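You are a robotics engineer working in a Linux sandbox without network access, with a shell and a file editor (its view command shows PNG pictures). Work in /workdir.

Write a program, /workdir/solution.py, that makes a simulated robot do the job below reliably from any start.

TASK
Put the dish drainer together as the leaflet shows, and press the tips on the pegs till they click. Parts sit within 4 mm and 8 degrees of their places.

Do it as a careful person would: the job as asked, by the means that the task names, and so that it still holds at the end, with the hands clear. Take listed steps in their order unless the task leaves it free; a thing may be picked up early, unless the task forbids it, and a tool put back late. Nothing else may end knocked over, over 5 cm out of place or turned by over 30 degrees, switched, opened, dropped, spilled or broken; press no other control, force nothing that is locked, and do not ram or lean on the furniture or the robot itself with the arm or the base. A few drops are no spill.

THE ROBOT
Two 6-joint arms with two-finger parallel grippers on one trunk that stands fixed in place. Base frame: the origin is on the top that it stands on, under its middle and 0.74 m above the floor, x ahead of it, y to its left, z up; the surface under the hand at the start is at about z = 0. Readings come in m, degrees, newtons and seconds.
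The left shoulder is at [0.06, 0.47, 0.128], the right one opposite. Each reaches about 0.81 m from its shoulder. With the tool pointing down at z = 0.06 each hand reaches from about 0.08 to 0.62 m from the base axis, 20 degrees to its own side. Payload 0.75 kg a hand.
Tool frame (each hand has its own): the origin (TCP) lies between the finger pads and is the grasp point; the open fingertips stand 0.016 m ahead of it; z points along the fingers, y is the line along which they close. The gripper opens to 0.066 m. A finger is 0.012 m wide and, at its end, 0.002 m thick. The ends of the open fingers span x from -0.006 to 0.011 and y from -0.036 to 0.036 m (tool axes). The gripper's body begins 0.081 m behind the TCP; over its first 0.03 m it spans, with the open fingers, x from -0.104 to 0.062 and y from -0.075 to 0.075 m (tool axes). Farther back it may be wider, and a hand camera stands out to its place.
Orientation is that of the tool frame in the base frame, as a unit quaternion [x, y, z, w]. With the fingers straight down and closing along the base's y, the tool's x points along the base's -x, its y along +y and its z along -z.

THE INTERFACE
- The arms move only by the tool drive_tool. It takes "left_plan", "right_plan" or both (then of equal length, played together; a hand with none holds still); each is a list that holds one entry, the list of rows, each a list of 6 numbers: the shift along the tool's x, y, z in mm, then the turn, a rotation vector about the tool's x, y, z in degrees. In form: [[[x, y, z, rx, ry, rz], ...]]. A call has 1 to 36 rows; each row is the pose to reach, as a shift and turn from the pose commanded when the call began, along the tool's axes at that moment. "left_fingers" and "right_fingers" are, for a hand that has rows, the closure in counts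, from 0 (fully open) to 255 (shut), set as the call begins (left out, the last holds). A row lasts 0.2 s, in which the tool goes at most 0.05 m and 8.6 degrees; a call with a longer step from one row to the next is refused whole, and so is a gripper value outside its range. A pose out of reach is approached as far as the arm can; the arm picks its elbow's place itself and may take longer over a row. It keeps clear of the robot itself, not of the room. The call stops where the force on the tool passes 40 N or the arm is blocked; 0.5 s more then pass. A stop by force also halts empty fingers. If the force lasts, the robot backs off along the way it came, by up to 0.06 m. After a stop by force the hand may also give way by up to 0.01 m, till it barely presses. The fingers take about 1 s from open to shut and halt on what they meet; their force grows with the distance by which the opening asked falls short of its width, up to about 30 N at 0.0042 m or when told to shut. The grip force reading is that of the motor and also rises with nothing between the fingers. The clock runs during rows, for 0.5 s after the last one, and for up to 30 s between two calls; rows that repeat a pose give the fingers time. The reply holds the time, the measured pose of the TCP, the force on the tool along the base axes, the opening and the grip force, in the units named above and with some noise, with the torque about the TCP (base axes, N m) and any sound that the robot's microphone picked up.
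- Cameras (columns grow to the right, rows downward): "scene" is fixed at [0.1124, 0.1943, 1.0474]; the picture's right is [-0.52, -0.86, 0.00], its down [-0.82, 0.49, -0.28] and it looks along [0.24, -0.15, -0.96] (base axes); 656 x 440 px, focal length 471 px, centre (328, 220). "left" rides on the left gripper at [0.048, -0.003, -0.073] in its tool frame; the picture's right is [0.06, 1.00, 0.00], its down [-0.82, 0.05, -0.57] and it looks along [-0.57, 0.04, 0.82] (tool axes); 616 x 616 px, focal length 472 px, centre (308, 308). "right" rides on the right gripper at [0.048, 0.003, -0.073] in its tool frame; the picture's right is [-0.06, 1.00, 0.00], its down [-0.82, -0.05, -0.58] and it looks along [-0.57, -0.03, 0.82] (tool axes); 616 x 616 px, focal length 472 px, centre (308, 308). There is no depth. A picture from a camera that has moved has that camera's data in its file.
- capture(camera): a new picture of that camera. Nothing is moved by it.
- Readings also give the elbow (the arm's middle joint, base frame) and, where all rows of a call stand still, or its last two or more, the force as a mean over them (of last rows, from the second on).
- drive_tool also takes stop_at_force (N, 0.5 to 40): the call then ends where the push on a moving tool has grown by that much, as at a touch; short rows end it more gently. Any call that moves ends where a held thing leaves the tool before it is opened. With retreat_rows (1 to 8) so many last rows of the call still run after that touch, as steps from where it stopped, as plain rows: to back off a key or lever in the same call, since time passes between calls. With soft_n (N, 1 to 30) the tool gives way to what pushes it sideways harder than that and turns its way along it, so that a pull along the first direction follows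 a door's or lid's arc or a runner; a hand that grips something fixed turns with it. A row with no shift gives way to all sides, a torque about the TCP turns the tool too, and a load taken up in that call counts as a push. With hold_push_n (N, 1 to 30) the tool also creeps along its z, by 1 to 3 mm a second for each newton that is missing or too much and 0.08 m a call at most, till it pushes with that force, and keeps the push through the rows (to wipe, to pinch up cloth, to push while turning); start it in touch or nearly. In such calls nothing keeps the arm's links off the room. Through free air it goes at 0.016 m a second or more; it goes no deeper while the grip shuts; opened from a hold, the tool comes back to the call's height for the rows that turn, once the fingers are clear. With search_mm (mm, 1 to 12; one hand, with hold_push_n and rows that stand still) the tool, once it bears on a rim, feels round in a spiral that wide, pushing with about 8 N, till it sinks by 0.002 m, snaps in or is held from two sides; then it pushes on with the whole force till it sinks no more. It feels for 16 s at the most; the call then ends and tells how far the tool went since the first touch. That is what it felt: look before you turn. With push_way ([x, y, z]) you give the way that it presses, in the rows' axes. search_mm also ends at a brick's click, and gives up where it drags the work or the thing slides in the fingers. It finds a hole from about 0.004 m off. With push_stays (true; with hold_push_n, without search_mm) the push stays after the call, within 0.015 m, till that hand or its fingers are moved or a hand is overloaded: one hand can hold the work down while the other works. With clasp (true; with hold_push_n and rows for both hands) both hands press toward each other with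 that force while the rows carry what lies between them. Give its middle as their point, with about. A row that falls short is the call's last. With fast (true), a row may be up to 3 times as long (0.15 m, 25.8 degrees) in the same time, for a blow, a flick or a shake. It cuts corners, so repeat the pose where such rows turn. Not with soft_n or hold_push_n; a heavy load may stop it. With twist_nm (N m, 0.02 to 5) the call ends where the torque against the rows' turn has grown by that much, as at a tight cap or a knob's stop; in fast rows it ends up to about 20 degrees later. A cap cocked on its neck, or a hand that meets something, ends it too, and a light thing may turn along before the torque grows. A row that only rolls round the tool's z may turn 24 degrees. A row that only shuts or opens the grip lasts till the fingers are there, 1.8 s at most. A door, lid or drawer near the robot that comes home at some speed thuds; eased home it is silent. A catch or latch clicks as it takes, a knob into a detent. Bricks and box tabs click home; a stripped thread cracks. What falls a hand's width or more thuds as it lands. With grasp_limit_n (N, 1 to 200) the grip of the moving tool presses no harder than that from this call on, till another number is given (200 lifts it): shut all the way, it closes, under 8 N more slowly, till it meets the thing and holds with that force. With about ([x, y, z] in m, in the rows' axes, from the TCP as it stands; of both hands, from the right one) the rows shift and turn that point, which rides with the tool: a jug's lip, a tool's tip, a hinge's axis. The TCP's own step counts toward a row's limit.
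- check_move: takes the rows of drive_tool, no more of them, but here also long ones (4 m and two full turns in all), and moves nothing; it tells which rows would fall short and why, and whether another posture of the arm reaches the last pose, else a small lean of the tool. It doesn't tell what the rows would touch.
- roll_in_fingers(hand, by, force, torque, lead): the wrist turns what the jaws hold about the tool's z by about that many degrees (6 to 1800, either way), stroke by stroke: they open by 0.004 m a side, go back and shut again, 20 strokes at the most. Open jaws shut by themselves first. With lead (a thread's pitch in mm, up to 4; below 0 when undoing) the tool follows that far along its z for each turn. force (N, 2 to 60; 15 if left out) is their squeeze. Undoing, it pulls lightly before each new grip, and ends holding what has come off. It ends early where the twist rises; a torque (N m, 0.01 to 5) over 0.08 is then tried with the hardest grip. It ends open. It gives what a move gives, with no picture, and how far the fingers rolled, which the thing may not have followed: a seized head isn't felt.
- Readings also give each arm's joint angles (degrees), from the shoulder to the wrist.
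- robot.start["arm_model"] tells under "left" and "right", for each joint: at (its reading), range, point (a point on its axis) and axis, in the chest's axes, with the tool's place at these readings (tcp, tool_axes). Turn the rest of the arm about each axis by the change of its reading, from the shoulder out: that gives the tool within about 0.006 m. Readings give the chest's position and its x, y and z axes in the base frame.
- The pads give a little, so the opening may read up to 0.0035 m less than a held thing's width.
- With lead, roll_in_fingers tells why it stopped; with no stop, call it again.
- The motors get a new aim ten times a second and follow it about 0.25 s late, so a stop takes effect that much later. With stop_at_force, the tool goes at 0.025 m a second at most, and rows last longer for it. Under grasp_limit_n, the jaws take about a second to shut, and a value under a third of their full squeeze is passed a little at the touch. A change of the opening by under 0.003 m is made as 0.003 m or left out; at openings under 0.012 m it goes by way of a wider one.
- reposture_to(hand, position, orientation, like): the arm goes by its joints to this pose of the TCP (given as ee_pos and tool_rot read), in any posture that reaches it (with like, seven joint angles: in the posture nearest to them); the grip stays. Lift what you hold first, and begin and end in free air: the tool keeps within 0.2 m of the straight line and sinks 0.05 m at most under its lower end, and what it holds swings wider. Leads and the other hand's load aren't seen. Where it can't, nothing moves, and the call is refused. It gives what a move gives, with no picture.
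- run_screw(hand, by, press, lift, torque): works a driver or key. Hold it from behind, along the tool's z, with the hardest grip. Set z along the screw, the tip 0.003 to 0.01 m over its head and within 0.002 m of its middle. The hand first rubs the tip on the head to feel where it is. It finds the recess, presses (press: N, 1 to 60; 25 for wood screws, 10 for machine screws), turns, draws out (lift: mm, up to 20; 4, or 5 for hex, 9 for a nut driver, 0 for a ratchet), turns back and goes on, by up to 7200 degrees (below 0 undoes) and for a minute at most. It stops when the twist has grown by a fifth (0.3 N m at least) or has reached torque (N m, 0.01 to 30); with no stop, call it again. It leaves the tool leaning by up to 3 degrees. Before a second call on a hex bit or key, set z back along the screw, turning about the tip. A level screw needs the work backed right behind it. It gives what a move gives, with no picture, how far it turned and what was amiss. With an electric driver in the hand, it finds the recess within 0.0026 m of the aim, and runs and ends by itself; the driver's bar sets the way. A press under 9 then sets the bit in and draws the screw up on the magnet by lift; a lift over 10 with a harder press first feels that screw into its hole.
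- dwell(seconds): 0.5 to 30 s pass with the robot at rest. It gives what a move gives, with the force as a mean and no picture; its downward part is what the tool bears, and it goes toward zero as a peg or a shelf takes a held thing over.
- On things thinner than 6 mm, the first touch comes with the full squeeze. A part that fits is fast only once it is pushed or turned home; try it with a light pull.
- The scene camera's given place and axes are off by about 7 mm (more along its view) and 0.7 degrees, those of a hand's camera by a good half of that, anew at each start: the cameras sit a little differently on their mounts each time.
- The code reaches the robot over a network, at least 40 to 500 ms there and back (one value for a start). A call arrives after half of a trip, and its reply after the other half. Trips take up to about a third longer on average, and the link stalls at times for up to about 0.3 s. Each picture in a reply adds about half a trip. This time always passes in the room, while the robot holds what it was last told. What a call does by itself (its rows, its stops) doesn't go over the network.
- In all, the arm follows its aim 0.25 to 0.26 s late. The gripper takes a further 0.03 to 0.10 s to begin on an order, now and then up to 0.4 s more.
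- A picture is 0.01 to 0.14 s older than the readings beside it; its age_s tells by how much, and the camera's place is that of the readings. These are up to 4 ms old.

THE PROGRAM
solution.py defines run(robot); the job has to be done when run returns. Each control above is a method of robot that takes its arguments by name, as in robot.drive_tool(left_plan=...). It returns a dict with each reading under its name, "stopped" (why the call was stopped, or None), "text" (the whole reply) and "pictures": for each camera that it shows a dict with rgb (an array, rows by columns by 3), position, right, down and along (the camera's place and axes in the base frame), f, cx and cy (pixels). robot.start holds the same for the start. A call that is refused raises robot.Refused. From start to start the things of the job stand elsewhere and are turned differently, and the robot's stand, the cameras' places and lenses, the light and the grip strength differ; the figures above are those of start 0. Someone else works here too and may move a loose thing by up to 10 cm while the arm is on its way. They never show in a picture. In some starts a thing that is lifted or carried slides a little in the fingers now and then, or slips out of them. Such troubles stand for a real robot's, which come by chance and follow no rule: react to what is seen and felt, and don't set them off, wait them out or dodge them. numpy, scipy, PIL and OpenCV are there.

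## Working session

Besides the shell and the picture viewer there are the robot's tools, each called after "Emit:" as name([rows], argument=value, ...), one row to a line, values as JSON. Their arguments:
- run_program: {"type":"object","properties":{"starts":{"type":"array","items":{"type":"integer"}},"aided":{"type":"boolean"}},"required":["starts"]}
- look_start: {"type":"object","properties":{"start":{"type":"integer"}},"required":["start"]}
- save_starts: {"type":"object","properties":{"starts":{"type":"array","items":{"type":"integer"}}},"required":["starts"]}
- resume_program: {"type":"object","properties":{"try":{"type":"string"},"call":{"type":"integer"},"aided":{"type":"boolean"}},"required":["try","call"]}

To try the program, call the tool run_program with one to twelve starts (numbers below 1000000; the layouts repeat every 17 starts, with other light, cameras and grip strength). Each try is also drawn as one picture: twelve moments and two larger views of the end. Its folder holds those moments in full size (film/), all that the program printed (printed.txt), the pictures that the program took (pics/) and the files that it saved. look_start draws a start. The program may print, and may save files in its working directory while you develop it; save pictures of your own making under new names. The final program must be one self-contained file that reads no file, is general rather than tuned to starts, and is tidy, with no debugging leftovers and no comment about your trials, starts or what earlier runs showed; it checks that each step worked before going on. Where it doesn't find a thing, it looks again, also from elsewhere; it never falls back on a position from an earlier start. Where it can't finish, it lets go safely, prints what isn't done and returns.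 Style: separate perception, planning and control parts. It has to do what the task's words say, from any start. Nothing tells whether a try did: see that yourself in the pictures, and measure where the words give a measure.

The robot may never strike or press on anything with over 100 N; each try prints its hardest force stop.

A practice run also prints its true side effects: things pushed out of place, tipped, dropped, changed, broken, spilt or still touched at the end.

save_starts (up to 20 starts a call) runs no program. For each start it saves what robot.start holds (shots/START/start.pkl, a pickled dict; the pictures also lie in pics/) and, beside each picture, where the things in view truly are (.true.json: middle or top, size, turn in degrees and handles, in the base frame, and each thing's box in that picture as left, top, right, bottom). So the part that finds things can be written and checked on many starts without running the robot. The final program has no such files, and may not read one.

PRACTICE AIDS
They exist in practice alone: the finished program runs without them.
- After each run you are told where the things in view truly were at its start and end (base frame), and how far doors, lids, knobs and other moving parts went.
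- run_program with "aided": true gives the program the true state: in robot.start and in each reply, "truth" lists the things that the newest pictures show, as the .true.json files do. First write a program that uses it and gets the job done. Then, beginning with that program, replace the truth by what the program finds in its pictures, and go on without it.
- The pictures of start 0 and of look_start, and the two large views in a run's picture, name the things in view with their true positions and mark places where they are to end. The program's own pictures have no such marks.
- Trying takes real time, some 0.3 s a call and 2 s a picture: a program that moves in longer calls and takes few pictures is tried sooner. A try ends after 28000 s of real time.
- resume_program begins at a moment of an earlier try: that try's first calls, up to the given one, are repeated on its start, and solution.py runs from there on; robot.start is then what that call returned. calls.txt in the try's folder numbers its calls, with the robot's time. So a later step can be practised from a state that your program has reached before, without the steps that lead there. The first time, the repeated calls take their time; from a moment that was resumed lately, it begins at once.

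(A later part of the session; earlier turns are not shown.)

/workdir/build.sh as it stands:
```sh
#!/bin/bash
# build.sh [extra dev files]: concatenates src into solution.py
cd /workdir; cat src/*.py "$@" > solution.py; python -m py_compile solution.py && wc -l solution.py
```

```bash
cd /workdir && cat src/k_handle.py src/l_job.py
```

```text
# ======================================================================================
# Control 3: taking a part, and fitting it into its seat.
# ======================================================================================

GRIP_PUSH, FULL_PUSH = 24, 40  # newtons on a tip that is held, and on one that is pressed from above


class Errand:
    """One part's way through one hand."""

    def __init__(self, crew, plan):
        self.crew, self.world, self.belief = crew, crew.world, crew.world.belief
        self.name, self.grasp, self.turned, self.seat = plan.name, plan.grasp, plan.turned, plan.seat
        self.side, self.arm, self.kind = plan.side, crew.arms[plan.side], crew.world.kinds[plan.name]
        self.earlier_clicks, self.prodded = self.world.clicks, None

    @property
    def is_loaded(self):
        return self.world.load(self.side) == self.name

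    @property
    def snaps(self):
        return self.kind == 'tip' and self.seat.parent is not None

    @property
    def has_clicked(self):
        return self.snaps and self.world.clicks > self.earlier_clicks

    @property
    def has_arrived(self):
        return (self.seat.parent is not None and self.belief.parent[self.name] == self.seat.parent
                and (self.snaps or self.seat.holds(self.world, self.name)))

    def run(self):
        if not self.has_arrived:
            if not self.is_loaded:
                self.take()
            self.carry()
            if not self.seat.aloft:
                self.put()
        if self.snaps:
            self.press_home()

    def check_grip(self):
        if self.arm.gap < EMPTY_GAP:
            raise Failed(f'the {self.name} has left the fingers')

    def withdraw(self):
        """After a setback: gets clear of what is near, with the part if it is still held."""
        arm, self.prodded = self.arm, None
        if self.is_loaded and self.has_clicked:
            self.release()
        elif self.is_loaded:
            arm.retreat(lambda share: raised(arm.tool, share * (self.seat.depth + HOVER)))
        else:
            if EMPTY_GAP < arm.gap < self.grasp.ajar:
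                arm.set_gap(self.grasp.ajar)
            arm.retreat(lambda share: arm.tool @ pose((0, 0, -share * BACK_OFF)))

    # Taking

    def grasp_pose(self, back=0.0):
        return self.world.pose(self.name) @ self.turned @ self.grasp.tool @ pose((0, 0, -back))

    def take(self):
        """Takes the part from where it stands or lies, or from the other hand."""
        arm, world, name = self.arm, self.world, self.name
        giver, origin = world.holder(name), present_seat(world, name)
        world.haunts[name] = world.haunts.get(name, [(origin.parent, origin.local)])[:1] + [(self.seat.parent, self.seat.local)]
        if giver:
            world.claims[giver] = [self.belief.joints(giver)]
        self.approach(origin.depth)
        self.reach(lies_flat=not giver and lean_of(world.pose(name)) > 45)
        arm.set_gap(0)
        show('closed', arm, self.grasp_pose())  # dev
        if not max(EMPTY_GAP, self.grasp.width - 7 * MM) < arm.gap < self.grasp.width + 6 * MM:
            raise Missing(name)
        self.belief.attach(name, self.side, self.turned)
        self.belief.loosen(name, world.slack(name) / 6)
        if giver:
            self.crew.arms[giver].let_go()
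            self.crew.drop_claims()
        else:
            arm.slide(raised(arm.tool, origin.depth + HOVER), 0.008)
        self.check_grip()

    def approach(self, depth):
        """Goes before the part and looks at it once more."""
        arm, world, planned = self.arm, self.world, self.grasp_pose()
        self.crew.claim(self.side, stations(planned, depth)[::3])
        arm.set_gap(self.grasp.wide)
        if not self.crew.go(self.side, [arm.linkage.solve(self.grasp_pose(BACK_OFF))]):
            raise Failed(f'there is no free way to the {self.name}')
        root = world.chain(self.name)[0]
        self.belief.loosen(root, world.slack(root) / 4)
        if not world.see_chain(self.crew.look(self.side), self.name):
            raise Missing(self.name)
        if not is_near(self.grasp_pose(), planned, 0.015, 10):
            raise Failed(f'the {self.name} has been shifted')

    def reach(self, lies_flat):
        """Brings the open fingers round the part; for one that lies flat, down to what it lies on."""
        arm, goal = self.arm, raised(self.grasp_pose(), 0.002 * lies_flat)
        arm.slide(self.grasp_pose(0.028), 0.012)
        arm.settle(self.grasp_pose(0.028), 0.002)
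        arm.slide(goal, 0.008)
        show('at', arm, goal)  # dev
        if np.linalg.norm(arm.miss(goal)) > 0.007:
            raise Failed(f'the fingers met something on their way to the {self.name}')
        arm.settle(goal, 0.0015, tries=2)
        if lies_flat:
            arm.slide(raised(goal, -0.003), 0.002, touching=True)

    # Fitting

    @property
    def in_hand(self):
        """The part's pose in the tool: as it is held, or as it stands under the fingertips that press it."""
        return self.belief.local[self.name] if self.prodded is None else self.prodded

    @property
    def foot(self):
        return self.in_hand[:3, 3]

    def over_seat(self, height, aside=(0, 0)):
        """The tool's pose that has the part's foot this high over its seat."""
        return pose((*aside, height)) @ self.seat.pose(self.world) @ self.turned @ inverse(self.in_hand)

    @property
    def height(self):
        return self.arm.miss(self.over_seat(0), self.foot)[2]

    def carry(self):
        """Brings the part over its seat, and measures it there. It may have slid on the way."""
        for _ in range(4):
            cost, self.turned, _ = Hold(self.arm.planner, self.name).at(self.seat).best(0)
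            if not np.isfinite(cost):
                raise Failed(f"the {self.name} can't be seated as it lies in the fingers")
            hover = self.over_seat(self.seat.depth + HOVER)
            self.crew.claim(self.side, stations(self.over_seat(0), self.seat.depth)[::3])
            if not self.crew.go(self.side, [self.arm.linkage.solve(hover)]):
                raise Failed(f'there is no free way for the {self.name}')
            if self.measure(camera_moves=True):
                return
        raise Failed(f'the {self.name} keeps sliding in the fingers')

    def put(self):
        if self.seat.parent is None:
            self.lower()
        elif self.snaps:
            self.start_on_stud()
        else:
            self.enter()
            self.lower()
            self.check_foot()
        self.release()

    def measure(self, camera_moves):
        """Measures the part against its seat: with the other hand's camera from the side, and with its own.

        True if the tool can seat it much as planned."""
        self.check_grip()
        world, watcher, planned = self.world, other(self.side), self.over_seat(0)
        scores = {name: [] for name in world.chain(self.seat.parent) + [self.name]}
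        for name in scores:
            self.belief.loosen(name, world.slack(name) / (9 if self.belief.parent[name] else 16))
        for count, camera in enumerate((watcher, self.side) * 2):
            doubt = self.belief.expect(self.seat.parent, self.name)[1]
            if count > 1 and np.diag(doubt)[:3].max() < (0.8 * MM) ** 2:
                break
            if camera == watcher and (camera_moves or count > 1):
                shot = self.crew.view(watcher, self.name, doubt, elevations=(20, 55))
            else:
                shot = self.crew.look(camera)
            for name in scores if shot is not None else ():
                scores[name].append(world.see(shot, name))
        note('  rel sd', np.sqrt(np.diag(self.belief.expect(self.seat.parent, self.name)[1]))[:3] * 1000, scores)  # dev
        self.check_grip()
        for name, seen in scores.items():
            if self.seat.parent and not any(seen) and (0.0 in seen or name == self.name):
                raise Missing(name)
        return is_near(self.over_seat(0), planned, 0.012, 7)

    def line_up(self, attempt, tolerance):
        """Hovers just over the seat's mouth. After a miss, it measures anew."""
        if attempt or self.snaps:
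            self.arm.slide(self.over_seat(self.seat.depth + 0.008), 0.006)
            if not self.measure(camera_moves=attempt % 3 == 2):
                self.arm.slide(raised(self.arm.tool, HOVER))
                self.carry()
        hover = self.over_seat(self.seat.depth + 0.003)
        self.arm.slide(hover, 0.004)
        self.arm.settle(hover, tolerance, self.foot)
        self.check_grip()
        show('over', self.arm, self.over_seat(self.seat.depth), self.foot)  # dev
        if np.linalg.norm(self.arm.miss(hover, self.foot)) > 0.006:
            raise Failed(f"the {self.name} can't be brought over its seat")

    def enter(self):
        """Lowers the part lightly until it is felt to be in its seat's mouth."""
        rim = self.seat.depth
        for attempt in range(6):
            self.line_up(attempt, 0.0009)
            self.arm.slide(self.over_seat(rim - 0.007), 0.0025, touching=True)
            show('tap', self.arm, self.over_seat(rim), self.foot)  # dev
            if self.height > rim - 0.0038:
                self.wiggle(rim - 0.006)
            if self.height < rim - 0.0038:
                return
        raise Failed(f"the {self.name} doesn't go into its seat")

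    def wiggle(self, height):
        ring = [0.0015 * np.array([np.cos(a), np.sin(a)]) for a in np.linspace(0, 2 * np.pi, 8)]
        tools = [self.over_seat(height, aside) for aside in ring + [(0, 0)]]
        self.arm.follow(list(self.arm.linkage.solve(np.array(tools))), touching=True)
        show('wiggle', self.arm, self.over_seat(0), self.foot)  # dev

    def lower(self):
        """Goes on down in short steps, as far as the part follows."""
        while self.height > 0.0015:
            before = self.height
            target = max(before - 0.02, -0.003)
            self.arm.slide(self.over_seat(target), 0.005, touching=True)
            show('down', self.arm, self.over_seat(0), self.foot)  # dev
            if self.seat.parent and self.height > max(target + 0.005, 0.002):
                self.wiggle(max(self.height - 0.008, -0.004))
            if self.height > before - 0.001:
                break
        if self.seat.parent and self.height > 0.005:
            raise Failed(f'the {self.name} sticks on its way into its seat')

    def check_foot(self):
        """A part that has swung in the fingers may have gone down beside its seat."""
        self.measure(camera_moves=False)
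        miss = self.arm.miss(self.over_seat(0), self.foot)
        doubt = np.sqrt(np.diag(self.belief.expect(self.seat.parent, self.name)[1])[:2].max())
        show('foot', self.arm, self.over_seat(0), self.foot)  # dev
        if np.linalg.norm(miss[:2]) > 0.006 + 1.5 * doubt:
            raise Failed(f'the {self.name} has gone down beside its seat')

    def release(self):
        self.check_grip()
        self.world.set_down(self.name, self.seat.parent, self.seat.local @ self.turned)
        self.arm.let_go()

    # Pressing a tip home: in the grip, and if that isn't enough, from above

    def press_home(self):
        for _ in range(3):
            if not self.has_clicked:
                self.press_from_above()
        if not self.has_clicked:
            raise Failed(f"the {self.name} doesn't click")
        self.world.set_down(self.name, self.seat.parent, self.seat.local)

    def start_on_stud(self):
        rim = self.seat.depth
        for attempt in range(12):
            self.line_up(attempt, 0.0006)
            self.arm.slide(self.over_seat(rim - 0.002), 0.0017, touching=True)
            show('tap', self.arm, self.over_seat(rim), self.foot)  # dev
            if self.press(GRIP_PUSH) or self.arm.gap < self.grasp.width - 4.5 * MM:
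                return
            if -0.012 < self.height < rim - 0.002:
                self.measure(camera_moves=False)
                show('seen', self.arm, self.over_seat(0), self.foot)  # dev
                if self.height < rim - 0.002 and np.linalg.norm(self.arm.miss(self.over_seat(0), self.foot)[:2]) < 0.004:
                    return
            self.arm.slide(raised(self.arm.tool, rim + 0.003 - self.height), 0.004, touching=True)
        raise Failed(f"the {self.name} doesn't go onto its peg")

    def press_from_above(self):
        """Presses on the tip's top with the shut fingertips, the tool leaning as it did to hold it."""
        world, arm, held = self.world, self.arm, inverse(self.grasp.tool)
        self.belief.loosen(self.seat.parent, world.slack(self.seat.parent) / 2)
        self.belief.loosen(self.name, spread((0.5, 0.5, 4), 0))
        if not any([world.see_chain(self.crew.look(side), self.name) for side in SIDES]):
            raise Missing(self.name)
        up, high = held[:3, 2], max(self.belief.local[self.name][2, 3] - self.seat.local[2, 3], 0.003)
        touch = np.array([PAD_X - 4.5 * MM * np.clip(up[0] / 0.15, -1, 1), 0, FINGERTIP_Z])
        self.prodded = pose(touch - TIP_HEIGHT * MM * up, held[:3, :3])
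        arm.set_gap(0)
        arm.slide(self.over_seat(high + 0.012))
        arm.settle(self.over_seat(high + 0.006), 0.001, self.foot)
        arm.slide(self.over_seat(high - 0.001), 0.002, touching=True)
        show('prod %.1f' % (high * 1000), arm, self.over_seat(0), self.foot)  # dev
        self.press(FULL_PUSH)
        arm.slide(raised(arm.tool, 0.008), 0.004, touching=True)
        arm.slide(arm.tool @ pose((0, 0, -0.025)))
        arm.set_gap(self.grasp.wide)

    def press(self, most):
        """Pushes straight down, harder and harder while the tip goes on. True at the click."""
        arm, drift = self.arm, np.zeros(2)
        for force in range(4, most + 1, 4):
            arm.push(self.over_seat(self.height, -drift), -force * UP)
            show('press %d' % force, arm, self.over_seat(0), self.foot)  # dev
            miss = arm.miss(self.over_seat(0), self.foot)
            on_rim = force >= 12 and miss[2] > self.seat.depth - 0.002
            astray = miss[2] < -0.007 or np.linalg.norm(miss[:2]) > 0.007
            if self.has_clicked or on_rim or astray or arm.force > 34:
                break
            drift += 0.5 * miss[:2]
        arm.follow([arm.joints], touching=True)
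        show('eased', arm, self.over_seat(0), self.foot)  # dev
        return self.has_clicked


# ======================================================================================
# The job: the leaflet's steps in their order, each checked before the next.
# ======================================================================================

def on_base(x, y, rim):
    return Seat('base', pose(np.array([x, y, FLOOR_Z]) * MM), (rim - FLOOR_Z) * MM)


def leaflet_steps(world):
    """(kind, seat) for each part. Of the pegs' seats, those far from their holder come first."""
    pegs = sorted((on_base(x, y, SOCKET_Z) for x, y in PEG_SOCKETS),
                  key=lambda seat: -np.linalg.norm((seat.pose(world) - world.pose('peg holder'))[:3, 3]))
    return [*zip(['tall hoop'] * 2 + ['low hoop'] * 2, [on_base(x, 0, SOCKET_Z) for x in HOOP_SOCKETS]),
            ('cup', on_base(*CUP_FRAME, FRAME_Z)),
            ('divider', Seat('cup', pose((0, 0, 3 * MM)), DEPTHS['cup'] * MM)),
            *[('peg', seat) for seat in pegs],
            *[('tip', Seat(peg, pose((0, 0, 108 * MM)), DEPTHS['peg'] * MM)) for peg in world.of_kind('peg')]]


class Job:
    """fitted: for each part that is in, the number of its step. errand: the latest transfer of the part under way."""

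    def __init__(self, robot):
        self.world = World(robot)
        self.crew = Crew(robot, self.world)
        self.scout = Scout(self.crew)
        self.planners = [arm.planner for arm in self.crew.arms.values()]
        self.fitted, self.errand = {}, None

    def do(self):
        if 'low hoop' not in self.world.kinds.values():  # dev
            self.insist(3, self.scout.survey)
        steps = leaflet_steps(self.world)
        for _ in range(3):
            for number, (kind, seat) in enumerate(steps):
                if number not in self.fitted.values():
                    checkpoint(self)  # dev
                    self.insist(10, self.advance, kind, seat)
                    self.fitted[self.errand.name], self.errand = number, None
            self.insist(3, self.audit)
            if len(self.fitted) == len(steps):
                return
        raise Failed("some parts don't stay in their seats")

    def insist(self, tries, work, *arguments):
        """Repeats a piece of work until it says that it is done, recovering from each setback."""
        trouble = None
        for _ in range(tries):
            try:
                if trouble:
                    self.recover(trouble)
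                trouble = None
                if work(*arguments):
                    return
            except Failed as failure:
                trouble = failure
                print(f'Setback: {trouble}.')
                note('SETBACK', ROB[0].n, trouble)  # dev
            finally:
                self.crew.drop_claims()
        raise trouble or Failed("a part doesn't come to sit in its seat")

    def recover(self, trouble):
        """Gets the hand clear, and what is known up to date."""
        self.crew.feel()
        if self.errand:
            self.errand.withdraw()
        if isinstance(trouble, Missing):
            self.scout.trace(trouble.name)

    def advance(self, kind, seat):
        """One transfer toward filling a seat. True if a part then sits in it."""
        self.scout.review()
        if not (self.errand and self.errand.has_arrived):
            names = [self.errand.name] if self.errand else [name for name in self.world.of_kind(kind)
                                                            if name not in self.fitted]
            plan = plan_transfer(self.planners, names, seat)
            if plan is None:
                raise Failed(f'no hand can bring the {kind} to its place')
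            note('=====', plan.name, plan.side, 'to', plan.seat.parent or ('aloft' if plan.seat.aloft else 'table'), 'pitch %.0f cost %.1f' % (180 - lean_of(plan.grasp.tool), plan.cost))  # dev
            self.errand = Errand(self.crew, plan)
        self.errand.run()
        return self.errand.seat is seat and (self.errand.has_clicked or self.scout.inspect(self.errand.name, seat))

    def audit(self):
        """Looks over the whole drainer once more. A tip that has clicked stays on its peg."""
        for name in self.scout.absent([name for name in self.fitted if self.world.kinds[name] != 'tip']):
            del self.fitted[name]
            self.world.lose(name)
        return True

    def put_away(self):
        """Sets down what a hand still holds, and parks the arms."""
        for side, arm in self.crew.arms.items():
            if self.world.load(side):
                self.errand = Errand(self.crew, plan_setting_down(arm.planner))
                self.errand.run()
                self.crew.drop_claims()
        for side in SIDES:
            self.crew.park(side)
        return True

    def undone(self):
        return [name for name, kind in self.world.kinds.items() if kind in GRASPS and name not in self.fitted]


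def run(robot):
    job = Job(robot)
    for work in (job.do, lambda: job.insist(3, job.put_away)):
        try:
            work()
        except Failed as trouble:
            print(f'Given up: {trouble}.')
    print(f"Not fitted: {', '.join(job.undone())}." if job.undone() else 'The drainer is put together.')
```

```bash
cd /workdir && cat dev/harness.py dev/lg.sh dev/st.py dev/ed.py dev/lib.py dev/p5.py
```

```text
# ---------------------------------------------------------------- dev harness
import pickle, time, sys, traceback, os
np.set_printoptions(precision=2, suppress=True, linewidth=220)
LOGF = open('log.txt', 'w')
T0 = time.time()
def note(*a):
    print(*a, file=LOGF, flush=True)
log = note
CALLS, MOVES, SEEN, META, ROB = [], [], [], [], []
class Counted:
    def __init__(s, robot, n=0): s.robot, s.n, s.start, s.Refused, s.truth, s.t = robot, n, robot.start, robot.Refused, robot.start.get('truth'), 0
    def __getattr__(s, k):
        if k.startswith('__'): raise AttributeError(k)
        f = getattr(s.robot, k)
        def g(**kw):
            s.n += 1
            try: r = f(**kw)
            except s.Refused as e: log('   REFUSED', s.n, k, e); raise
            if r.get('truth'): s.truth = r['truth']
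            s.t = r.get('t', s.t)
            extra = [l for l in r['text'].split('\n') if l and not l.startswith(('left_', 'right_', 'chest', 't:', 'left joints', 'right joints', 'head pan'))]
            if k == 'capture' and 'heard' in r['text']: log('   call', s.n, k, extra)
            if k != 'capture' and (extra or r.get('stopped')): log('   call', s.n, k, r.get('stopped'), extra)
            return r
        return g
_call = Arm.call
def call(self, control, **a):
    try: _call(self, control, **a)
    finally:
        r, s = self.reply, self.side
        CALLS.append((ROB[0].n, s, r['t'], self.aim_is_sure, self.aim.copy(), self.world.belief.angles[s].copy(), r[s + '_force'], r[s + '_ft_torque'], r[s + '_finger_gap'], self.world.load(s), r[s + '_joint angles']))
Arm.call = call
_locate = locate
QUIET = [0]
def locate(shot, shape, expected, covariance, covers=(), *a, **k):
    m = _locate(shot, shape, expected, covariance, covers, *a, **k)
    if QUIET[0] or not hasattr(shot, 'number'): return m
    names = {id(v): n for n, v in SHAPES.items()}
    d = step_of(inverse(expected) @ m.M)
    if m.seen > 0: log('     pic', shot.number, shot.camera, names.get(id(shape), 'tip'), 'score %.2f seen %.0f share %.2f strain %.1f' % (m.score, m.seen, m.share, m.strain), d[:3] * 1000, np.degrees(d[3:]))
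    SEEN.append((shot.number, names.get(id(shape), 'tip'), expected, covariance, m.M, m.score, [(names.get(id(c)), T) for c, T in covers if id(c) in names]))
    return m
_sightings = sightings
def sightings(world, shot, rest, *a, **k):
    QUIET[0] += 1
    try: out = _sightings(world, shot, rest, *a, **k)
    finally: QUIET[0] -= 1
    log('     search', shot.number, shot.camera, rest.kind, ' '.join('%.2f/%.2f(%.0f,%.0f,%.0f)' % (m.score, m.share, *T[:2, 3] * 1000, yaw_of(T)) for m, T in out[:4]))
    return out
_develop = World.develop
NPIC = [0]
def develop(self, camera, picture):
    shot = _develop(self, camera, picture); NPIC[0] += 1; shot.number = NPIC[0]
    cv2.imwrite('s%03d.png' % shot.number, shot.rgb[..., ::-1])
    META.append((shot.number, {k: v for k, v in picture.items() if k != 'rgb'}, camera, cv2.imencode('.png', shot.blocked)[1], self.pose('picture'), ROB[0].n, ROB[0].truth, {n: (self.kinds[n], self.pose(n)) for n in self.known()}, {s: (self.belief.joints(s), self.gaps[s]) for s in SIDES}))
    return shot
World.develop = develop
def flush():
    pickle.dump((META, SEEN), open('seen.pkl', 'wb')); pickle.dump((MOVES, CALLS), open('moves.pkl', 'wb'))
def show(tag, arm, goal, point=(0, 0, 0)):
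    log(' ', tag, 'c%d t%.0f' % (ROB[0].n, arm.reply['t']), 'miss', (apply(arm.tool, point) - apply(goal, point)) * 1000, np.degrees(turn_vector(arm.tool[:3, :3] @ goal[:3, :3].T)).round(1), 'F', arm.reply[arm.side + '_force'], 'gap', arm.reply[arm.side + '_finger_gap'])
def checkpoint(job):
    w = job.world; n = ROB[0].n
    if job.errand: return
    state = dict(start={k: v for k, v in ROB[0].start.items()}, n=n,
                 belief={k: v for k, v in vars(w.belief).items() if k != 'linkages'},
                 world={k: v for k, v in vars(w).items() if k not in ('linkages', 'belief')},
                 arms={s: {k: v for k, v in vars(a).items() if k not in ('robot', 'world', 'linkage', 'planner')} for s, a in job.crew.arms.items()},
                 fitted=dict(job.fitted))
    pickle.dump(state, open('ck%d.pkl' % n, 'wb')); log('CHECKPOINT', n, 'real %.0f' % (time.time() - T0), 'sim %.0f' % ROB[0].t); flush()
def make_job(robot):
    robot = Counted(robot); ROB[:] = [robot]
    if robot.start.get('t', 1) == 0 and 'arm_model' in robot.start: return Job(robot)
    state = pickle.load(open(open('/workdir/dev/resume.txt').read().strip(), 'rb'))
    robot.start, robot.n = state['start'], state['n']
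    job = Job(robot); vars(job.world.belief).update(state['belief']); vars(job.world).update(state['world'])
    for s, a in job.crew.arms.items(): vars(a).update(state['arms'][s])
    job.__dict__.update(state.get('job', {}))
    job.fitted = state['fitted']
    return job
def run(robot):
    job = make_job(robot)
    try:
        for work in (job.do, lambda: job.insist(3, job.put_away)):
            try: work()
            except Failed as trouble: print('Given up:', trouble); log('NOT FINISHED', trouble)
        if job.undone(): print('Not fitted:', job.undone())
    except SystemExit: log('EXIT')
    except Exception: log(traceback.format_exc()); raise
    finally:
        log('END real %.0f sim %.0f calls %d pics %d' % (time.time() - T0, ROB[0].t, ROB[0].n, NPIC[0])); flush()
#!/bin/bash
# lg.sh RUN [regex]: compact view of a run's log
grep -E "${2:-^(=====|SETBACK|final|NOT|END|EXIT|LOOK|Trace|   call|   REF)}" /workdir/runs/$1*/log.txt -h | sed -E 's/ t[0-9]+ miss//; s/ gap 0.0/ g/; s/([0-9]\.[0-9]{2})[0-9]{3,}/\1/g; s/np.float64//g; s/  +/ /g; s/\[ /[/g; s/ \]/]/g' | cut -c1-${3:-170}
import sys,re,glob,collections,numpy as np
rows=collections.defaultdict(list)
for f in sorted(sum([glob.glob(f'/workdir/runs/{r}*/log.txt') for r in sys.argv[1:]],[])):
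    cur=None
    for l in open(f):
        if l.startswith('====='):
            w=l.split(); cur=dict(run=f.split('/')[-2],taps=0,wig=0,prod=0,sb=0); rows[w[1]].append(cur)
        elif cur is not None:
            if l.startswith('  tap'): cur['taps']+=1
            if l.startswith('  wiggle'): cur['wig']+=1
            if l.startswith('  prod'): cur['prod']+=1
            if l.startswith('SETBACK'): cur['sb']+=1
for k,v in rows.items():
    print(k,len(v),'trouble:',' '.join('%s(t%d w%d p%d s%d)'%(c['run'].replace('start',''),c['taps'],c['wig'],c['prod'],c['sb']) for c in v if c['taps']!=1 or c['wig'] or c['prod'] or c['sb']))
import glob
def sub(p,a,b):
    p=glob.glob(f'/workdir/src/{p}*')[0] if '/' not in p else '/workdir/'+p
    s=open(p).read()
    if s.count(a)!=1: print('!!! NO UNIQUE MATCH',p,s.count(a),a[:70]); return
    open(p,'w').write(s.replace(a,b))
import glob,os
os.environ.setdefault('OMP_NUM_THREADS','1')
from u import *
for _f in sorted(glob.glob('/workdir/src/*.py')): exec(compile(open(_f).read(),_f,'exec'))
def overlay(shot,items,k=1,gam=.7,covers=()):
    im=cv2.resize((255*(shot.rgb/255.)**gam).astype('u1'),None,fx=k,fy=k,interpolation=cv2.INTER_CUBIC)
    for j,(shape,M) in enumerate(items):
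        e=Edges(shot,shape,M,[it for i,it in enumerate(items) if i!=j]+list(covers),1200)
        for u,v in (shot.project(apply(M,e.points))+.5)*k-.5: cv2.circle(im,(int(round(u)),int(round(v))),0 if k<2 else 1,[(255,0,0),(0,160,255),(255,0,255),(255,255,0)][j%4],-1)
    return im
def readT(r,s): return pose(r[s+'_ee_pos'],Rot.from_quat(r[s+'_tool_rot']).as_matrix())
KIND = {'drainer base': 'base', 'tall plate hoop': 'tall hoop', 'low plate hoop': 'low hoop', 'glass peg': 'peg', 'cutlery cup': 'cup', 'cup divider': 'divider', 'peg tip': 'tip', 'peg holder': 'peg holder', 'hoop holder': 'hoop holder', 'drainer leaflet': 'leaflet'}
def truth(s):
    out=[]
    for cam in ('scene','left','right'):
        for t in json.load(open(f'/workdir/shots/{s}/pics/000_{cam}.true.json'))['things']:
            if not any(o['name']==t['name'] and o['centre']==t['centre'] for o in out): out.append(t)
    return out
class Fake:
    def __init__(s,n): s.start=pickle.load(open(f'/workdir/shots/{n}/start.pkl','rb'))
def trueworld(s):
    job=Job(Dummy(Fake(s).start)); world=job.world; n=0
    things=truth(s)
    if s==12: things=things+[dict(name='hoop holder',centre=[.286,.331],yaw=-77),dict(name='peg holder',centre=[.434,-.251],yaw=-92)]
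    for t in things:
        k = KIND.get(t['name']); T = upright(*t['centre'][:2], t['yaw'])
        if k in ('base', 'hoop holder', 'peg holder', 'cup', 'leaflet'): world.add(k, k, None, T, flat_spread(1, .5))
        if k == 'tip': n += 1; world.add('tip %d' % n, k, None, T, flat_spread(1, 0))
    world.lost.clear(); world.kinds.update({'hoop 1':'low hoop','hoop 3':'low hoop'})
    for side in SIDES: world.belief.angles[side]=np.radians([0,-100,85,0,90,0])
    return job
def note(*a): print(*a)
class Dummy:
    Refused=RuntimeError
    def __init__(s,start): s.start=start
def loadck(path):
    state=pickle.load(open(glob.glob('/workdir/runs/'+path)[0],'rb'))
    job=Job(Dummy(state['start'])); vars(job.world.belief).update(state['belief']); vars(job.world).update(state['world'])
    job.fitted=state['fitted']
    return job
from lib import *
import sys,time
def play(job,kind,seat,names=None):
    w=job.world; out=[]; names=names or [n for n in w.of_kind(kind) if n not in job.fitted]
    for leg in range(4):
        p=plan_transfer(job.planners,names,seat)
        if p is None: out.append('NONE'); break
        names=[p.name]; out.append('%s%.1f'%(p.side[0],p.cost)+('' if p.seat is seat else '^' if p.seat.aloft else '_'))
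        if p.seat.aloft:
            w.belief.angles[p.side]=p.posture-w.belief.offsets[p.side]; w.gaps[p.side]=p.grasp.width; w.add(p.name,kind,p.side,inverse(p.grasp.tool),spread(.4,.4))
        else: w.add(p.name,kind,p.seat.parent,p.seat.local,spread(.4,.4))
        if p.seat is seat: break
    w.add(names[0],kind,seat.parent,seat.local,spread(.4,.4)); job.fitted[names[0]]=1
    for side in SIDES: w.belief.angles[side]=np.radians([0,-100,85,0,90,0]); w.gaps[side]=.066
    return ''.join(out)
if __name__=='__main__':
  for s in map(int,sys.argv[2:]):
    job=trueworld(s); w=job.world; t=time.time(); w.belief.local['base']=pose(eval(sys.argv[1]))@w.belief.local['base']
    print(s,' '.join(play(job,kind,seat) for kind,seat in leaflet_steps(w)),'%.0fs'%(time.time()-t),flush=True)
```

```bash
cd /workdir && ./build.sh dev/harness.py
```

```text
2546 solution.py
```

Emit:
run_program(starts=[12,15,20,21])

```text
start 12: the program ran to its end; ended at 854 s after 445 calls; force stops 0; side effects: none; picture: runs/022_start12/film.png
truly, at the start (base frame, m): drainer base middle [0.369, 0.048, 0.017], turned 85.0 degrees; tall plate hoop middle [0.282, 0.35, 0.072], turned -77.0 degrees; tall plate hoop middle [0.3, 0.273, 0.072], turned -77.0 degrees; low plate hoop middle [0.291, 0.312, 0.054], turned -77.0 degrees; glass peg middle [0.437, -0.176, 0.077], turned -92.0 degrees; glass peg middle [0.435, -0.221, 0.077], turned -92.0 degrees; glass peg middle [0.433, -0.266, 0.077], turned -92.0 degrees; cutlery cup middle [0.444, -0.44, 0.045], turned -7.0 degrees; cup divider middle [0.431, -0.315, 0.074], turned -92.0 degrees; peg tip middle [0.656, -0.241, 0.011], turned 179.0 degrees; peg tip middle [0.296, -0.42, 0.011], turned 91.0 degrees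; peg tip middle [0.243, -0.38, 0.011], turned -120.0 degrees; sediment cartridge middle [0.38, -0.815, 0.056], turned -90.0 degrees; carbon cartridge middle [0.4, -0.745, 0.056], turned -90.0 degrees; mineral cartridge middle [0.36, -0.885, 0.056], turned -90.0 degrees; drainer leaflet middle [0.648, 0.043, 0.133], turned -87.0 degrees
truly, at the end (base frame, m): drainer base middle [0.369, 0.048, 0.017], turned 85.0 degrees; tall plate hoop middle [0.358, -0.075, 0.068], turned -95.0 degrees; tall plate hoop middle [0.36, -0.046, 0.068], turned 85.0 degrees; low plate hoop middle [0.363, -0.011, 0.05], turned -96.0 degrees; low plate hoop middle [0.367, 0.022, 0.05], turned -96.0 degrees; glass peg middle [0.434, 0.153, 0.073], turned 10.0 degrees; glass peg middle [0.422, 0.072, 0.073], turned -96.0 degrees; glass peg middle [0.322, 0.082, 0.073], turned -54.0 degrees; cutlery cup middle [0.34, 0.156, 0.059], turned 85.0 degrees; cup divider middle [0.341, 0.157, 0.074], turned -95.0 degrees; peg tip middle [0.434, 0.153, 0.133], turned -170.0 degrees; peg tip middle [0.322, 0.082, 0.133], turned -4.0 degrees; peg tip middle [0.422, 0.073, 0.133], turned 115.0 degrees; hoop holder middle [0.285, 0.331, 0.021], turned -78.0 degrees; peg holder middle [0.433, -0.251, 0.021], turned -92.0 degrees

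start 15: the program ran to its end; ended at 858 s after 480 calls; force stops 0; side effects: none; picture: runs/022_start15/film.png
truly, at the start (base frame, m): drainer base middle [0.412, 0.041, 0.017], turned 83.0 degrees; tall plate hoop middle [0.311, 0.355, 0.072], turned -89.0 degrees; tall plate hoop middle [0.313, 0.275, 0.072], turned -89.0 degrees; low plate hoop middle [0.311, 0.395, 0.054], turned -89.0 degrees; low plate hoop middle [0.312, 0.315, 0.054], turned -89.0 degrees; glass peg middle [0.444, -0.177, 0.077], turned -84.0 degrees; glass peg middle [0.449, -0.222, 0.077], turned -84.0 degrees; glass peg middle [0.454, -0.266, 0.077], turned -84.0 degrees; cutlery cup middle [0.255, -0.41, 0.045], turned 88.0 degrees; cup divider middle [0.459, -0.315, 0.074], turned -84.0 degrees; peg tip middle [0.248, 0.068, 0.011], turned -179.0 degrees; peg tip middle [0.338, -0.222, 0.011], turned -11.0 degrees; peg tip middle [0.227, -0.316, 0.011], turned -17.0 degrees; peg holder middle [0.452, -0.252, 0.021], turned -84.0 degrees; drainer leaflet middle [0.653, 0.017, 0.133], turned -89.0 degrees; hoop holder middle [0.312, 0.335, 0.021], turned -89.0 degrees
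truly, at the end (base frame, m): drainer base middle [0.412, 0.041, 0.017], turned 83.0 degrees; tall plate hoop middle [0.396, -0.08, 0.068], turned -97.0 degrees; tall plate hoop middle [0.401, -0.05, 0.068], turned -97.0 degrees; low plate hoop middle [0.405, -0.017, 0.05], turned -97.0 degrees; low plate hoop middle [0.408, 0.015, 0.05], turned -97.0 degrees; glass peg middle [0.465, 0.065, 0.073], turned -96.0 degrees; glass peg middle [0.366, 0.078, 0.073], turned -67.0 degrees; glass peg middle [0.48, 0.144, 0.073], turned -113.0 degrees; cutlery cup middle [0.388, 0.151, 0.059], turned 82.0 degrees; cup divider middle [0.388, 0.151, 0.074], turned -98.0 degrees; peg tip middle [0.465, 0.065, 0.133], turned -141.0 degrees; peg tip middle [0.366, 0.078, 0.133], turned 177.0 degrees; peg tip middle [0.48, 0.143, 0.133], turned 50.0 degrees; hoop holder middle [0.312, 0.335, 0.021], turned -89.0 degrees; peg holder middle [0.452, -0.252, 0.021], turned -84.0 degrees

start 20: the program ran to its end; ended at 832 s after 430 calls; force stops 0; side effects: none; picture: runs/022_start20/film.png
truly, at the start (base frame, m): drainer base middle [0.302, -0.012, 0.017], turned -90.0 degrees; tall plate hoop middle [0.342, 0.349, 0.072], turned -109.0 degrees; tall plate hoop middle [0.316, 0.274, 0.072], turned -109.0 degrees; low plate hoop middle [0.355, 0.387, 0.054], turned -109.0 degrees; low plate hoop middle [0.329, 0.312, 0.054], turned -109.0 degrees; glass peg middle [0.504, -0.176, 0.077], turned -88.0 degrees; glass peg middle [0.506, -0.221, 0.077], turned -88.0 degrees; glass peg middle [0.508, -0.266, 0.077], turned -88.0 degrees; cutlery cup middle [0.214, -0.391, 0.045], turned 32.0 degrees; cup divider middle [0.51, -0.315, 0.074], turned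 -88.0 degrees; peg tip middle [0.417, -0.386, 0.011], turned 167.0 degrees; peg tip middle [0.379, -0.5, 0.011], turned -91.0 degrees; peg tip middle [0.37, -0.232, 0.011], turned -178.0 degrees; peg holder middle [0.507, -0.251, 0.021], turned -88.0 degrees; drainer leaflet middle [0.597, 0.099, 0.133], turned -99.0 degrees; hoop holder middle [0.335, 0.331, 0.021], turned -109.0 degrees
truly, at the end (base frame, m): drainer base middle [0.302, -0.012, 0.017], turned -90.0 degrees; tall plate hoop middle [0.302, 0.113, 0.068], turned -90.0 degrees; tall plate hoop middle [0.301, 0.077, 0.068], turned -90.0 degrees; low plate hoop middle [0.302, 0.013, 0.05], turned -90.0 degrees; low plate hoop middle [0.301, 0.046, 0.05], turned 90.0 degrees; glass peg middle [0.351, -0.042, 0.073], turned -59.0 degrees; glass peg middle [0.252, -0.042, 0.073], turned -75.0 degrees; glass peg middle [0.247, -0.122, 0.073], turned -59.0 degrees; cutlery cup middle [0.34, -0.117, 0.059], turned 90.0 degrees; cup divider middle [0.34, -0.116, 0.074], turned -90.0 degrees; peg tip middle [0.247, -0.122, 0.134], turned -149.0 degrees; peg tip middle [0.252, -0.042, 0.133], turned -32.0 degrees; peg tip middle [0.351, -0.042, 0.133], turned 76.0 degrees; hoop holder middle [0.333, 0.331, 0.021], turned -108.0 degrees; peg holder middle [0.505, -0.252, 0.021], turned -87.0 degrees; carbon cartridge middle [0.4, -0.795, 0.056], turned -90.0 degrees

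start 21: the program ran to its end; ended at 907 s after 444 calls; force stops 0; side effects: none; picture: runs/022_start21/film.png
truly, at the start (base frame, m): drainer base middle [0.263, -0.002, 0.017], turned 91.0 degrees; tall plate hoop middle [0.269, 0.294, 0.072], turned -108.0 degrees; tall plate hoop middle [0.245, 0.218, 0.072], turned -108.0 degrees; low plate hoop middle [0.257, 0.256, 0.054], turned -108.0 degrees; glass peg middle [0.374, -0.238, 0.077], turned -99.0 degrees; glass peg middle [0.367, -0.283, 0.077], turned -99.0 degrees; glass peg middle [0.36, -0.327, 0.077], turned -99.0 degrees; cutlery cup middle [0.477, -0.245, 0.045], turned 38.0 degrees; cup divider middle [0.352, -0.376, 0.074], turned -99.0 degrees; peg tip middle [0.198, -0.354, 0.011], turned -60.0 degrees; peg tip middle [0.447, -0.108, 0.011], turned -84.0 degrees; peg tip middle [0.401, -0.137, 0.011], turned 165.0 degrees; drainer leaflet middle [0.595, 0.097, 0.133], turned -84.0 degrees; hoop holder middle [0.263, 0.275, 0.021], turned -108.0 degrees; peg holder middle [0.362, -0.312, 0.021], turned -99.0 degrees
truly, at the end (base frame, m): drainer base middle [0.263, -0.002, 0.017], turned 91.0 degrees; tall plate hoop middle [0.266, -0.13, 0.068], turned 91.0 degrees; tall plate hoop middle [0.265, -0.094, 0.068], turned -89.0 degrees; low plate hoop middle [0.264, -0.061, 0.05], turned -88.0 degrees; low plate hoop middle [0.263, -0.028, 0.05], turned 91.0 degrees; glass peg middle [0.279, 0.032, 0.023], turned -46.0 degrees; glass peg middle [0.312, 0.029, 0.073], turned -73.0 degrees; glass peg middle [0.315, 0.109, 0.073], turned -58.0 degrees; cutlery cup middle [0.222, 0.103, 0.059], turned 92.0 degrees; cup divider middle [0.222, 0.103, 0.074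], turned -88.0 degrees; peg tip middle [0.316, 0.109, 0.133], turned 166.0 degrees; peg tip middle [0.312, 0.029, 0.133], turned -68.0 degrees; peg tip middle [0.321, 0.075, 0.024], turned -45.0 degrees; drainer leaflet middle [0.595, 0.097, 0.133], turned -84.0 degrees; hoop holder middle [0.262, 0.276, 0.021], turned -107.0 degrees
```

```bash
cd /workdir && python dev/st.py 022 && dev/lg.sh 022_start21 && cat runs/022_start21/printed.txt; for s in 12 15 20; do echo == $s; dev/lg.sh 022_start$s '^(SETBACK|NOT|END|EXIT|LOOK|audit|=====.*(table|aloft))'; done
```

```text
hoop 16 trouble: 022_12(t3 w2 p0 s0) 022_15(t1 w2 p0 s0)
cup 6 trouble: 022_12(t0 w0 p0 s0) 022_15(t0 w0 p0 s0)
divider 4 trouble: 
peg 12 trouble: 022_12(t1 w1 p0 s0) 022_12(t1 w1 p0 s0) 022_15(t1 w1 p0 s0) 022_21(t1 w1 p0 s0)
tip 13 trouble: 022_15(t0 w0 p0 s0)
===== hoop 3 left to base pitch 28 cost 0.8
final hoop 3 [0.76, 0.45] 2.9 mm 3.7 deg
===== hoop 1 left to base pitch 25 cost 0.6
final hoop 1 [0.61, 0.60] 0.3 mm 0.4 deg
===== hoop 4 left to base pitch 12 cost 0.3
final hoop 4 [0.68, 0.47] 0.1 mm 0.7 deg
===== hoop 2 left to base pitch 0 cost 0.2
final hoop 2 [0.54, 0.36] 0.1 mm 0.6 deg
===== cup right to base pitch 20 cost 1.8
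final cup [0.68, 0.73] 0.5 mm 0.2 deg
===== divider right to cup pitch 30 cost 0.7
final divider [0.62, 0.86] 0.6 mm 0.8 deg
===== peg 3 right to base pitch 30 cost 0.6
final peg 3 [0.74, 0.62] 0.4 mm 0.2 deg
===== peg 1 right to base pitch 0 cost 0.0
final peg 1 [0.56, 0.66] 0.3 mm 0.3 deg
===== peg 2 right to base pitch 10 cost 0.1
final peg 2 [0.55, 0.67] 0.5 mm 0.5 deg
===== tip 2 right to peg 1 pitch 0 cost 2.8
 call 337 drive_tool None ['heard: snap']
===== tip 3 right to peg 2 pitch 10 cost 3.0
 call 372 drive_tool None ['heard: snap']
===== tip 1 right to peg 3 pitch 30 cost 4.1
 call 405 drive_tool None ['heard: snap']
LOOKING for ['peg 1'] [array([0.21, 0.02, 0.02])]
LOOKING for ['peg 1'] [array([0.21, 0.02, 0.02])]
LOOKING for ['peg 1'] [array([0.21, 0.02, 0.02])]
LOOKING for ['peg 1'] [array([0.21, 0.02, 0.02])]
LOOKING for ['peg 1'] [array([0.21, 0.02, 0.02])]
LOOKING for ['peg 1'] [array([0.21, 0.02, 0.02])]
EXIT
END real 796 sim 906 calls 444 pics 134
== 12
===== cup right to table pitch 10 cost 0.1
audit: unsure []
END real 768 sim 854 calls 445 pics 130
== 15
===== cup right to table pitch 0 cost 0.1
===== tip 3 right to table pitch 0 cost 2.8
audit: unsure ['divider']
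END real 793 sim 858 calls 480 pics 136
== 20
audit: unsure []
END real 747 sim 832 calls 430 pics 131
```

View /workdir/runs/022_start21/film.png

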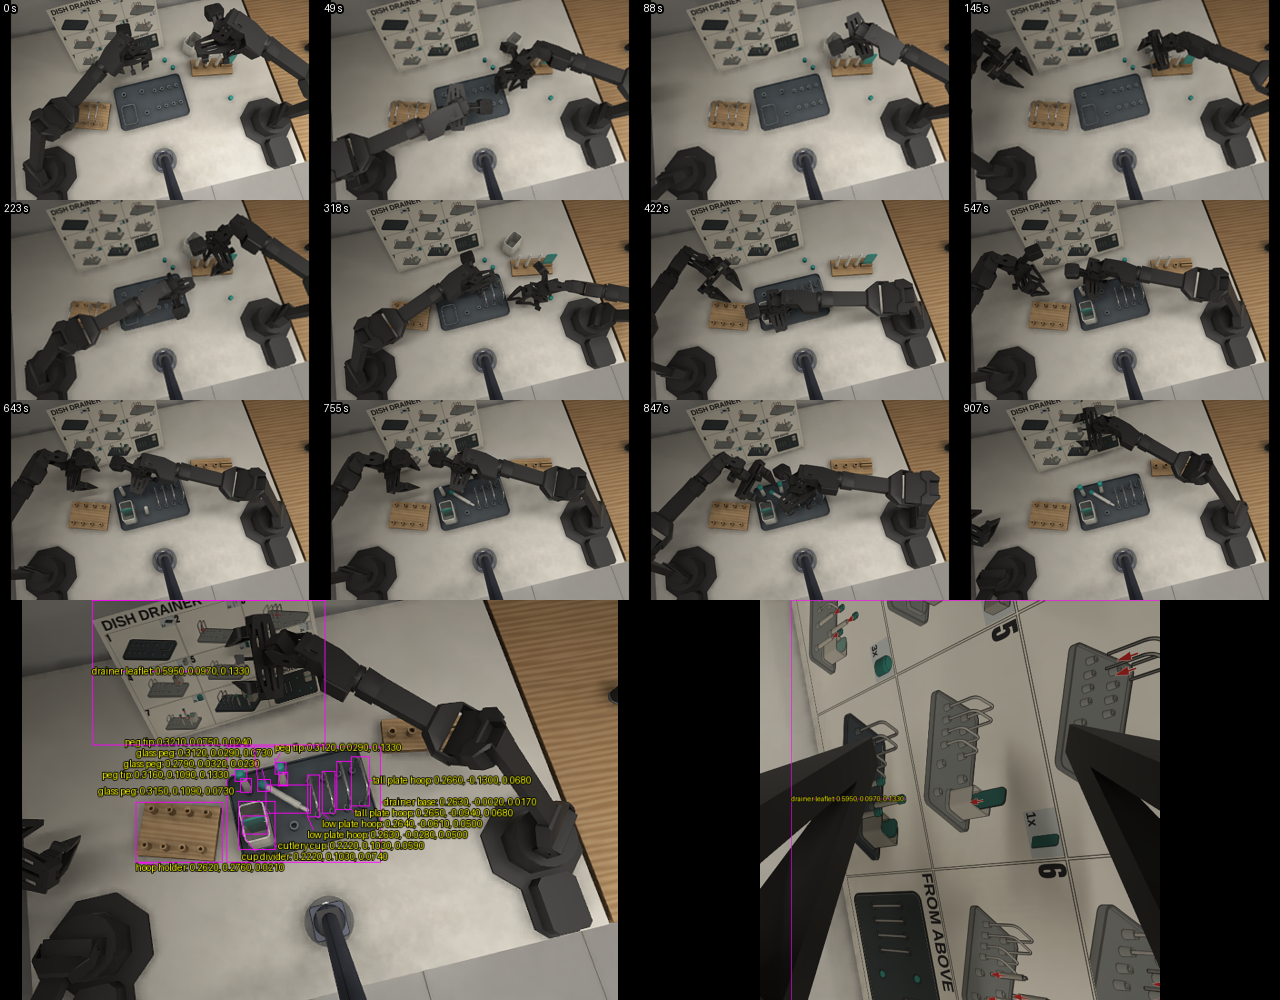

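```bash
cd /workdir && awk '/===== tip 2/,/===== tip 3/' runs/022_start21/log.txt | sed -E 's/([0-9]\.[0-9]{2})[0-9]{3,}/\1/g; s/np.float64//g; s/  +/ /g' | cut -c1-200
```

```text
===== tip 2 right to peg 1 pitch 0 cost 2.8
 pic 105 right tip score 0.66 seen 402 share 1.00 strain 0.5 [-0.23 0.27 -0.34] [0.02 0. 0. ]
 at c318 t654 miss [0.16 0.59 0.73] [-0. 0.1 0.1] F [0.8, -0.6, 2.9] gap 0.038
 closed c319 t656 miss [ 0.49 -0.02 0.17] [-0.3 0.1 0.1] F [-0.2, -1.9, 3.6] gap 0.0168
 pic 106 left base score 0.50 seen 1592 share 0.22 strain 0.5 [-0.03 0.51 -0.16] [-0.01 -0.04 0.01]
 pic 106 left peg score 0.56 seen 456 share 0.82 strain 0.4 [-0.1 0.05 -0.02] [-0.1 -0.14 0.02]
 pic 106 left tip score 0.60 seen 142 share 0.64 strain 0.8 [ 0.22 -0.01 -0.87] [-0.4 -1.09 0. ]
 pic 107 right base score 0.61 seen 2484 share 0.19 strain 3.0 [0.38 0.86 0.05] [ 0.1 -0.04 0.03]
 pic 107 right peg score 0.46 seen 344 share 0.62 strain 4.2 [-0.38 0.05 -0.01] [ 0.09 0.02 -0. ]
 pic 107 right tip score 0.64 seen 232 share 0.54 strain 2.0 [-0.22 -0.01 -0.08] [0.5 1.67 0. ]
 rel sd [0.24 0.2 0.27] {'base': [0.49, 0.60], 'peg 1': [0.55, 0.46], 'tip 2': [0.60, 0.63]}
 pic 108 left base score 0.49 seen 1633 share 0.22 strain 0.3 [ 0.04 -0.25 -0.11] [-0.02 -0.01 -0.02]
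 pic 108 left peg score 0.55 seen 461 share 0.84 strain 0.2 [ 0.01 0.01 -0.02] [ 0.01 0.13 -0. ]
 pic 108 left tip score 0.58 seen 139 share 0.64 strain 0.6 [ 0.05 0.03 -0.27] [-0.55 -0.88 0. ]
 pic 109 right base score 0.57 seen 2421 share 0.18 strain 1.5 [-0.17 0.31 0.08] [0.05 0.02 0.01]
 pic 109 right peg score 0.57 seen 267 share 0.45 strain 1.2 [-0.19 0.12 -0. ] [0.03 0.02 0.01]
 pic 109 right tip score 0.61 seen 240 share 0.55 strain 1.2 [-0.1 -0.14 0.09] [0.45 0.84 0.01]
 rel sd [0.23 0.2 0.27] {'base': [0.49, 0.57], 'peg 1': [0.54, 0.57], 'tip 2': [0.58, 0.60]}
 over c330 t677 miss [-0.11 0.08 3.57] [ 0. -0. -0.] F [-0.8, 0.1, -3.8] gap 0.0188
 tap c331 t678 miss [ 0.09 -0.05 -2.22] [-0.1 -0. -0.1] F [3.1, 12.7, 5.2] gap 0.0188
 press 4 c332 t680 miss [-0.25 -0.84 6.68] [-0.3 0.1 -0.1] F [-4.7, -11.6, 0.0] gap 0.0188
 press 8 c333 t681 miss [0.48 0.41 5.39] [-0.2 -0. 0. ] F [-0.6, 0.4, 8.1] gap 0.0188
 press 12 c334 t682 miss [0.87 1.51 3.58] [-0.2 -0. 0. ] F [-1.0, 1.6, 13.3] gap 0.0188
 press 16 c335 t683 miss [-0.05 -0.18 2.77] [-0.2 0.1 0.1] F [1.5, 6.1, 19.6] gap 0.0188
 press 20 c336 t685 miss [ 0.29 -0.27 0.79] [-0.2 -0. -0. ] F [2.6, 6.9, 22.3] gap 0.0188
 call 337 drive_tool None ['heard: snap']
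 press 24 c337 t686 miss [-0.09 -1.14 -4.49] [-0.9 0.2 -0. ] F [-0.8, -0.7, 20.6] gap 0.0188
 eased c338 t687 miss [ 0.02 -1.49 -1.67] [-1. 0.2 0.1] F [-2.6, -8.8, -2.0] gap 0.0188
CHECKPOINT 340 real 580 sim 690
 pic 110 scene base score 0.48 seen 914 share 0.21 strain 6.3 [-0.19 -0.55 0.06] [-0.16 -0.02 -0.23]
 pic 110 scene leaflet score 0.51 seen 2469 share 0.67 strain 2.9 [-1.19 1.1 -2.22] [-0.08 -0.25 -0.46]
 pic 110 scene hoop holder score 0.58 seen 1002 share 1.00 strain 1.5 [-0.22 -1.14 -2.17] [-0.03 0.27 0.18]
 pic 110 scene peg holder score 0.63 seen 735 share 0.94 strain 0.3 [ 0.14 1.07 -0.66] [-0.02 0.08 0.18]
 pic 110 scene tip score 0.59 seen 50 share 1.00 strain 0.3 [ 0.22 0.38 -0. ] [ 0.01 -0.01 0.01]
===== tip 3 right to peg 2 pitch 10 cost 3.0
```

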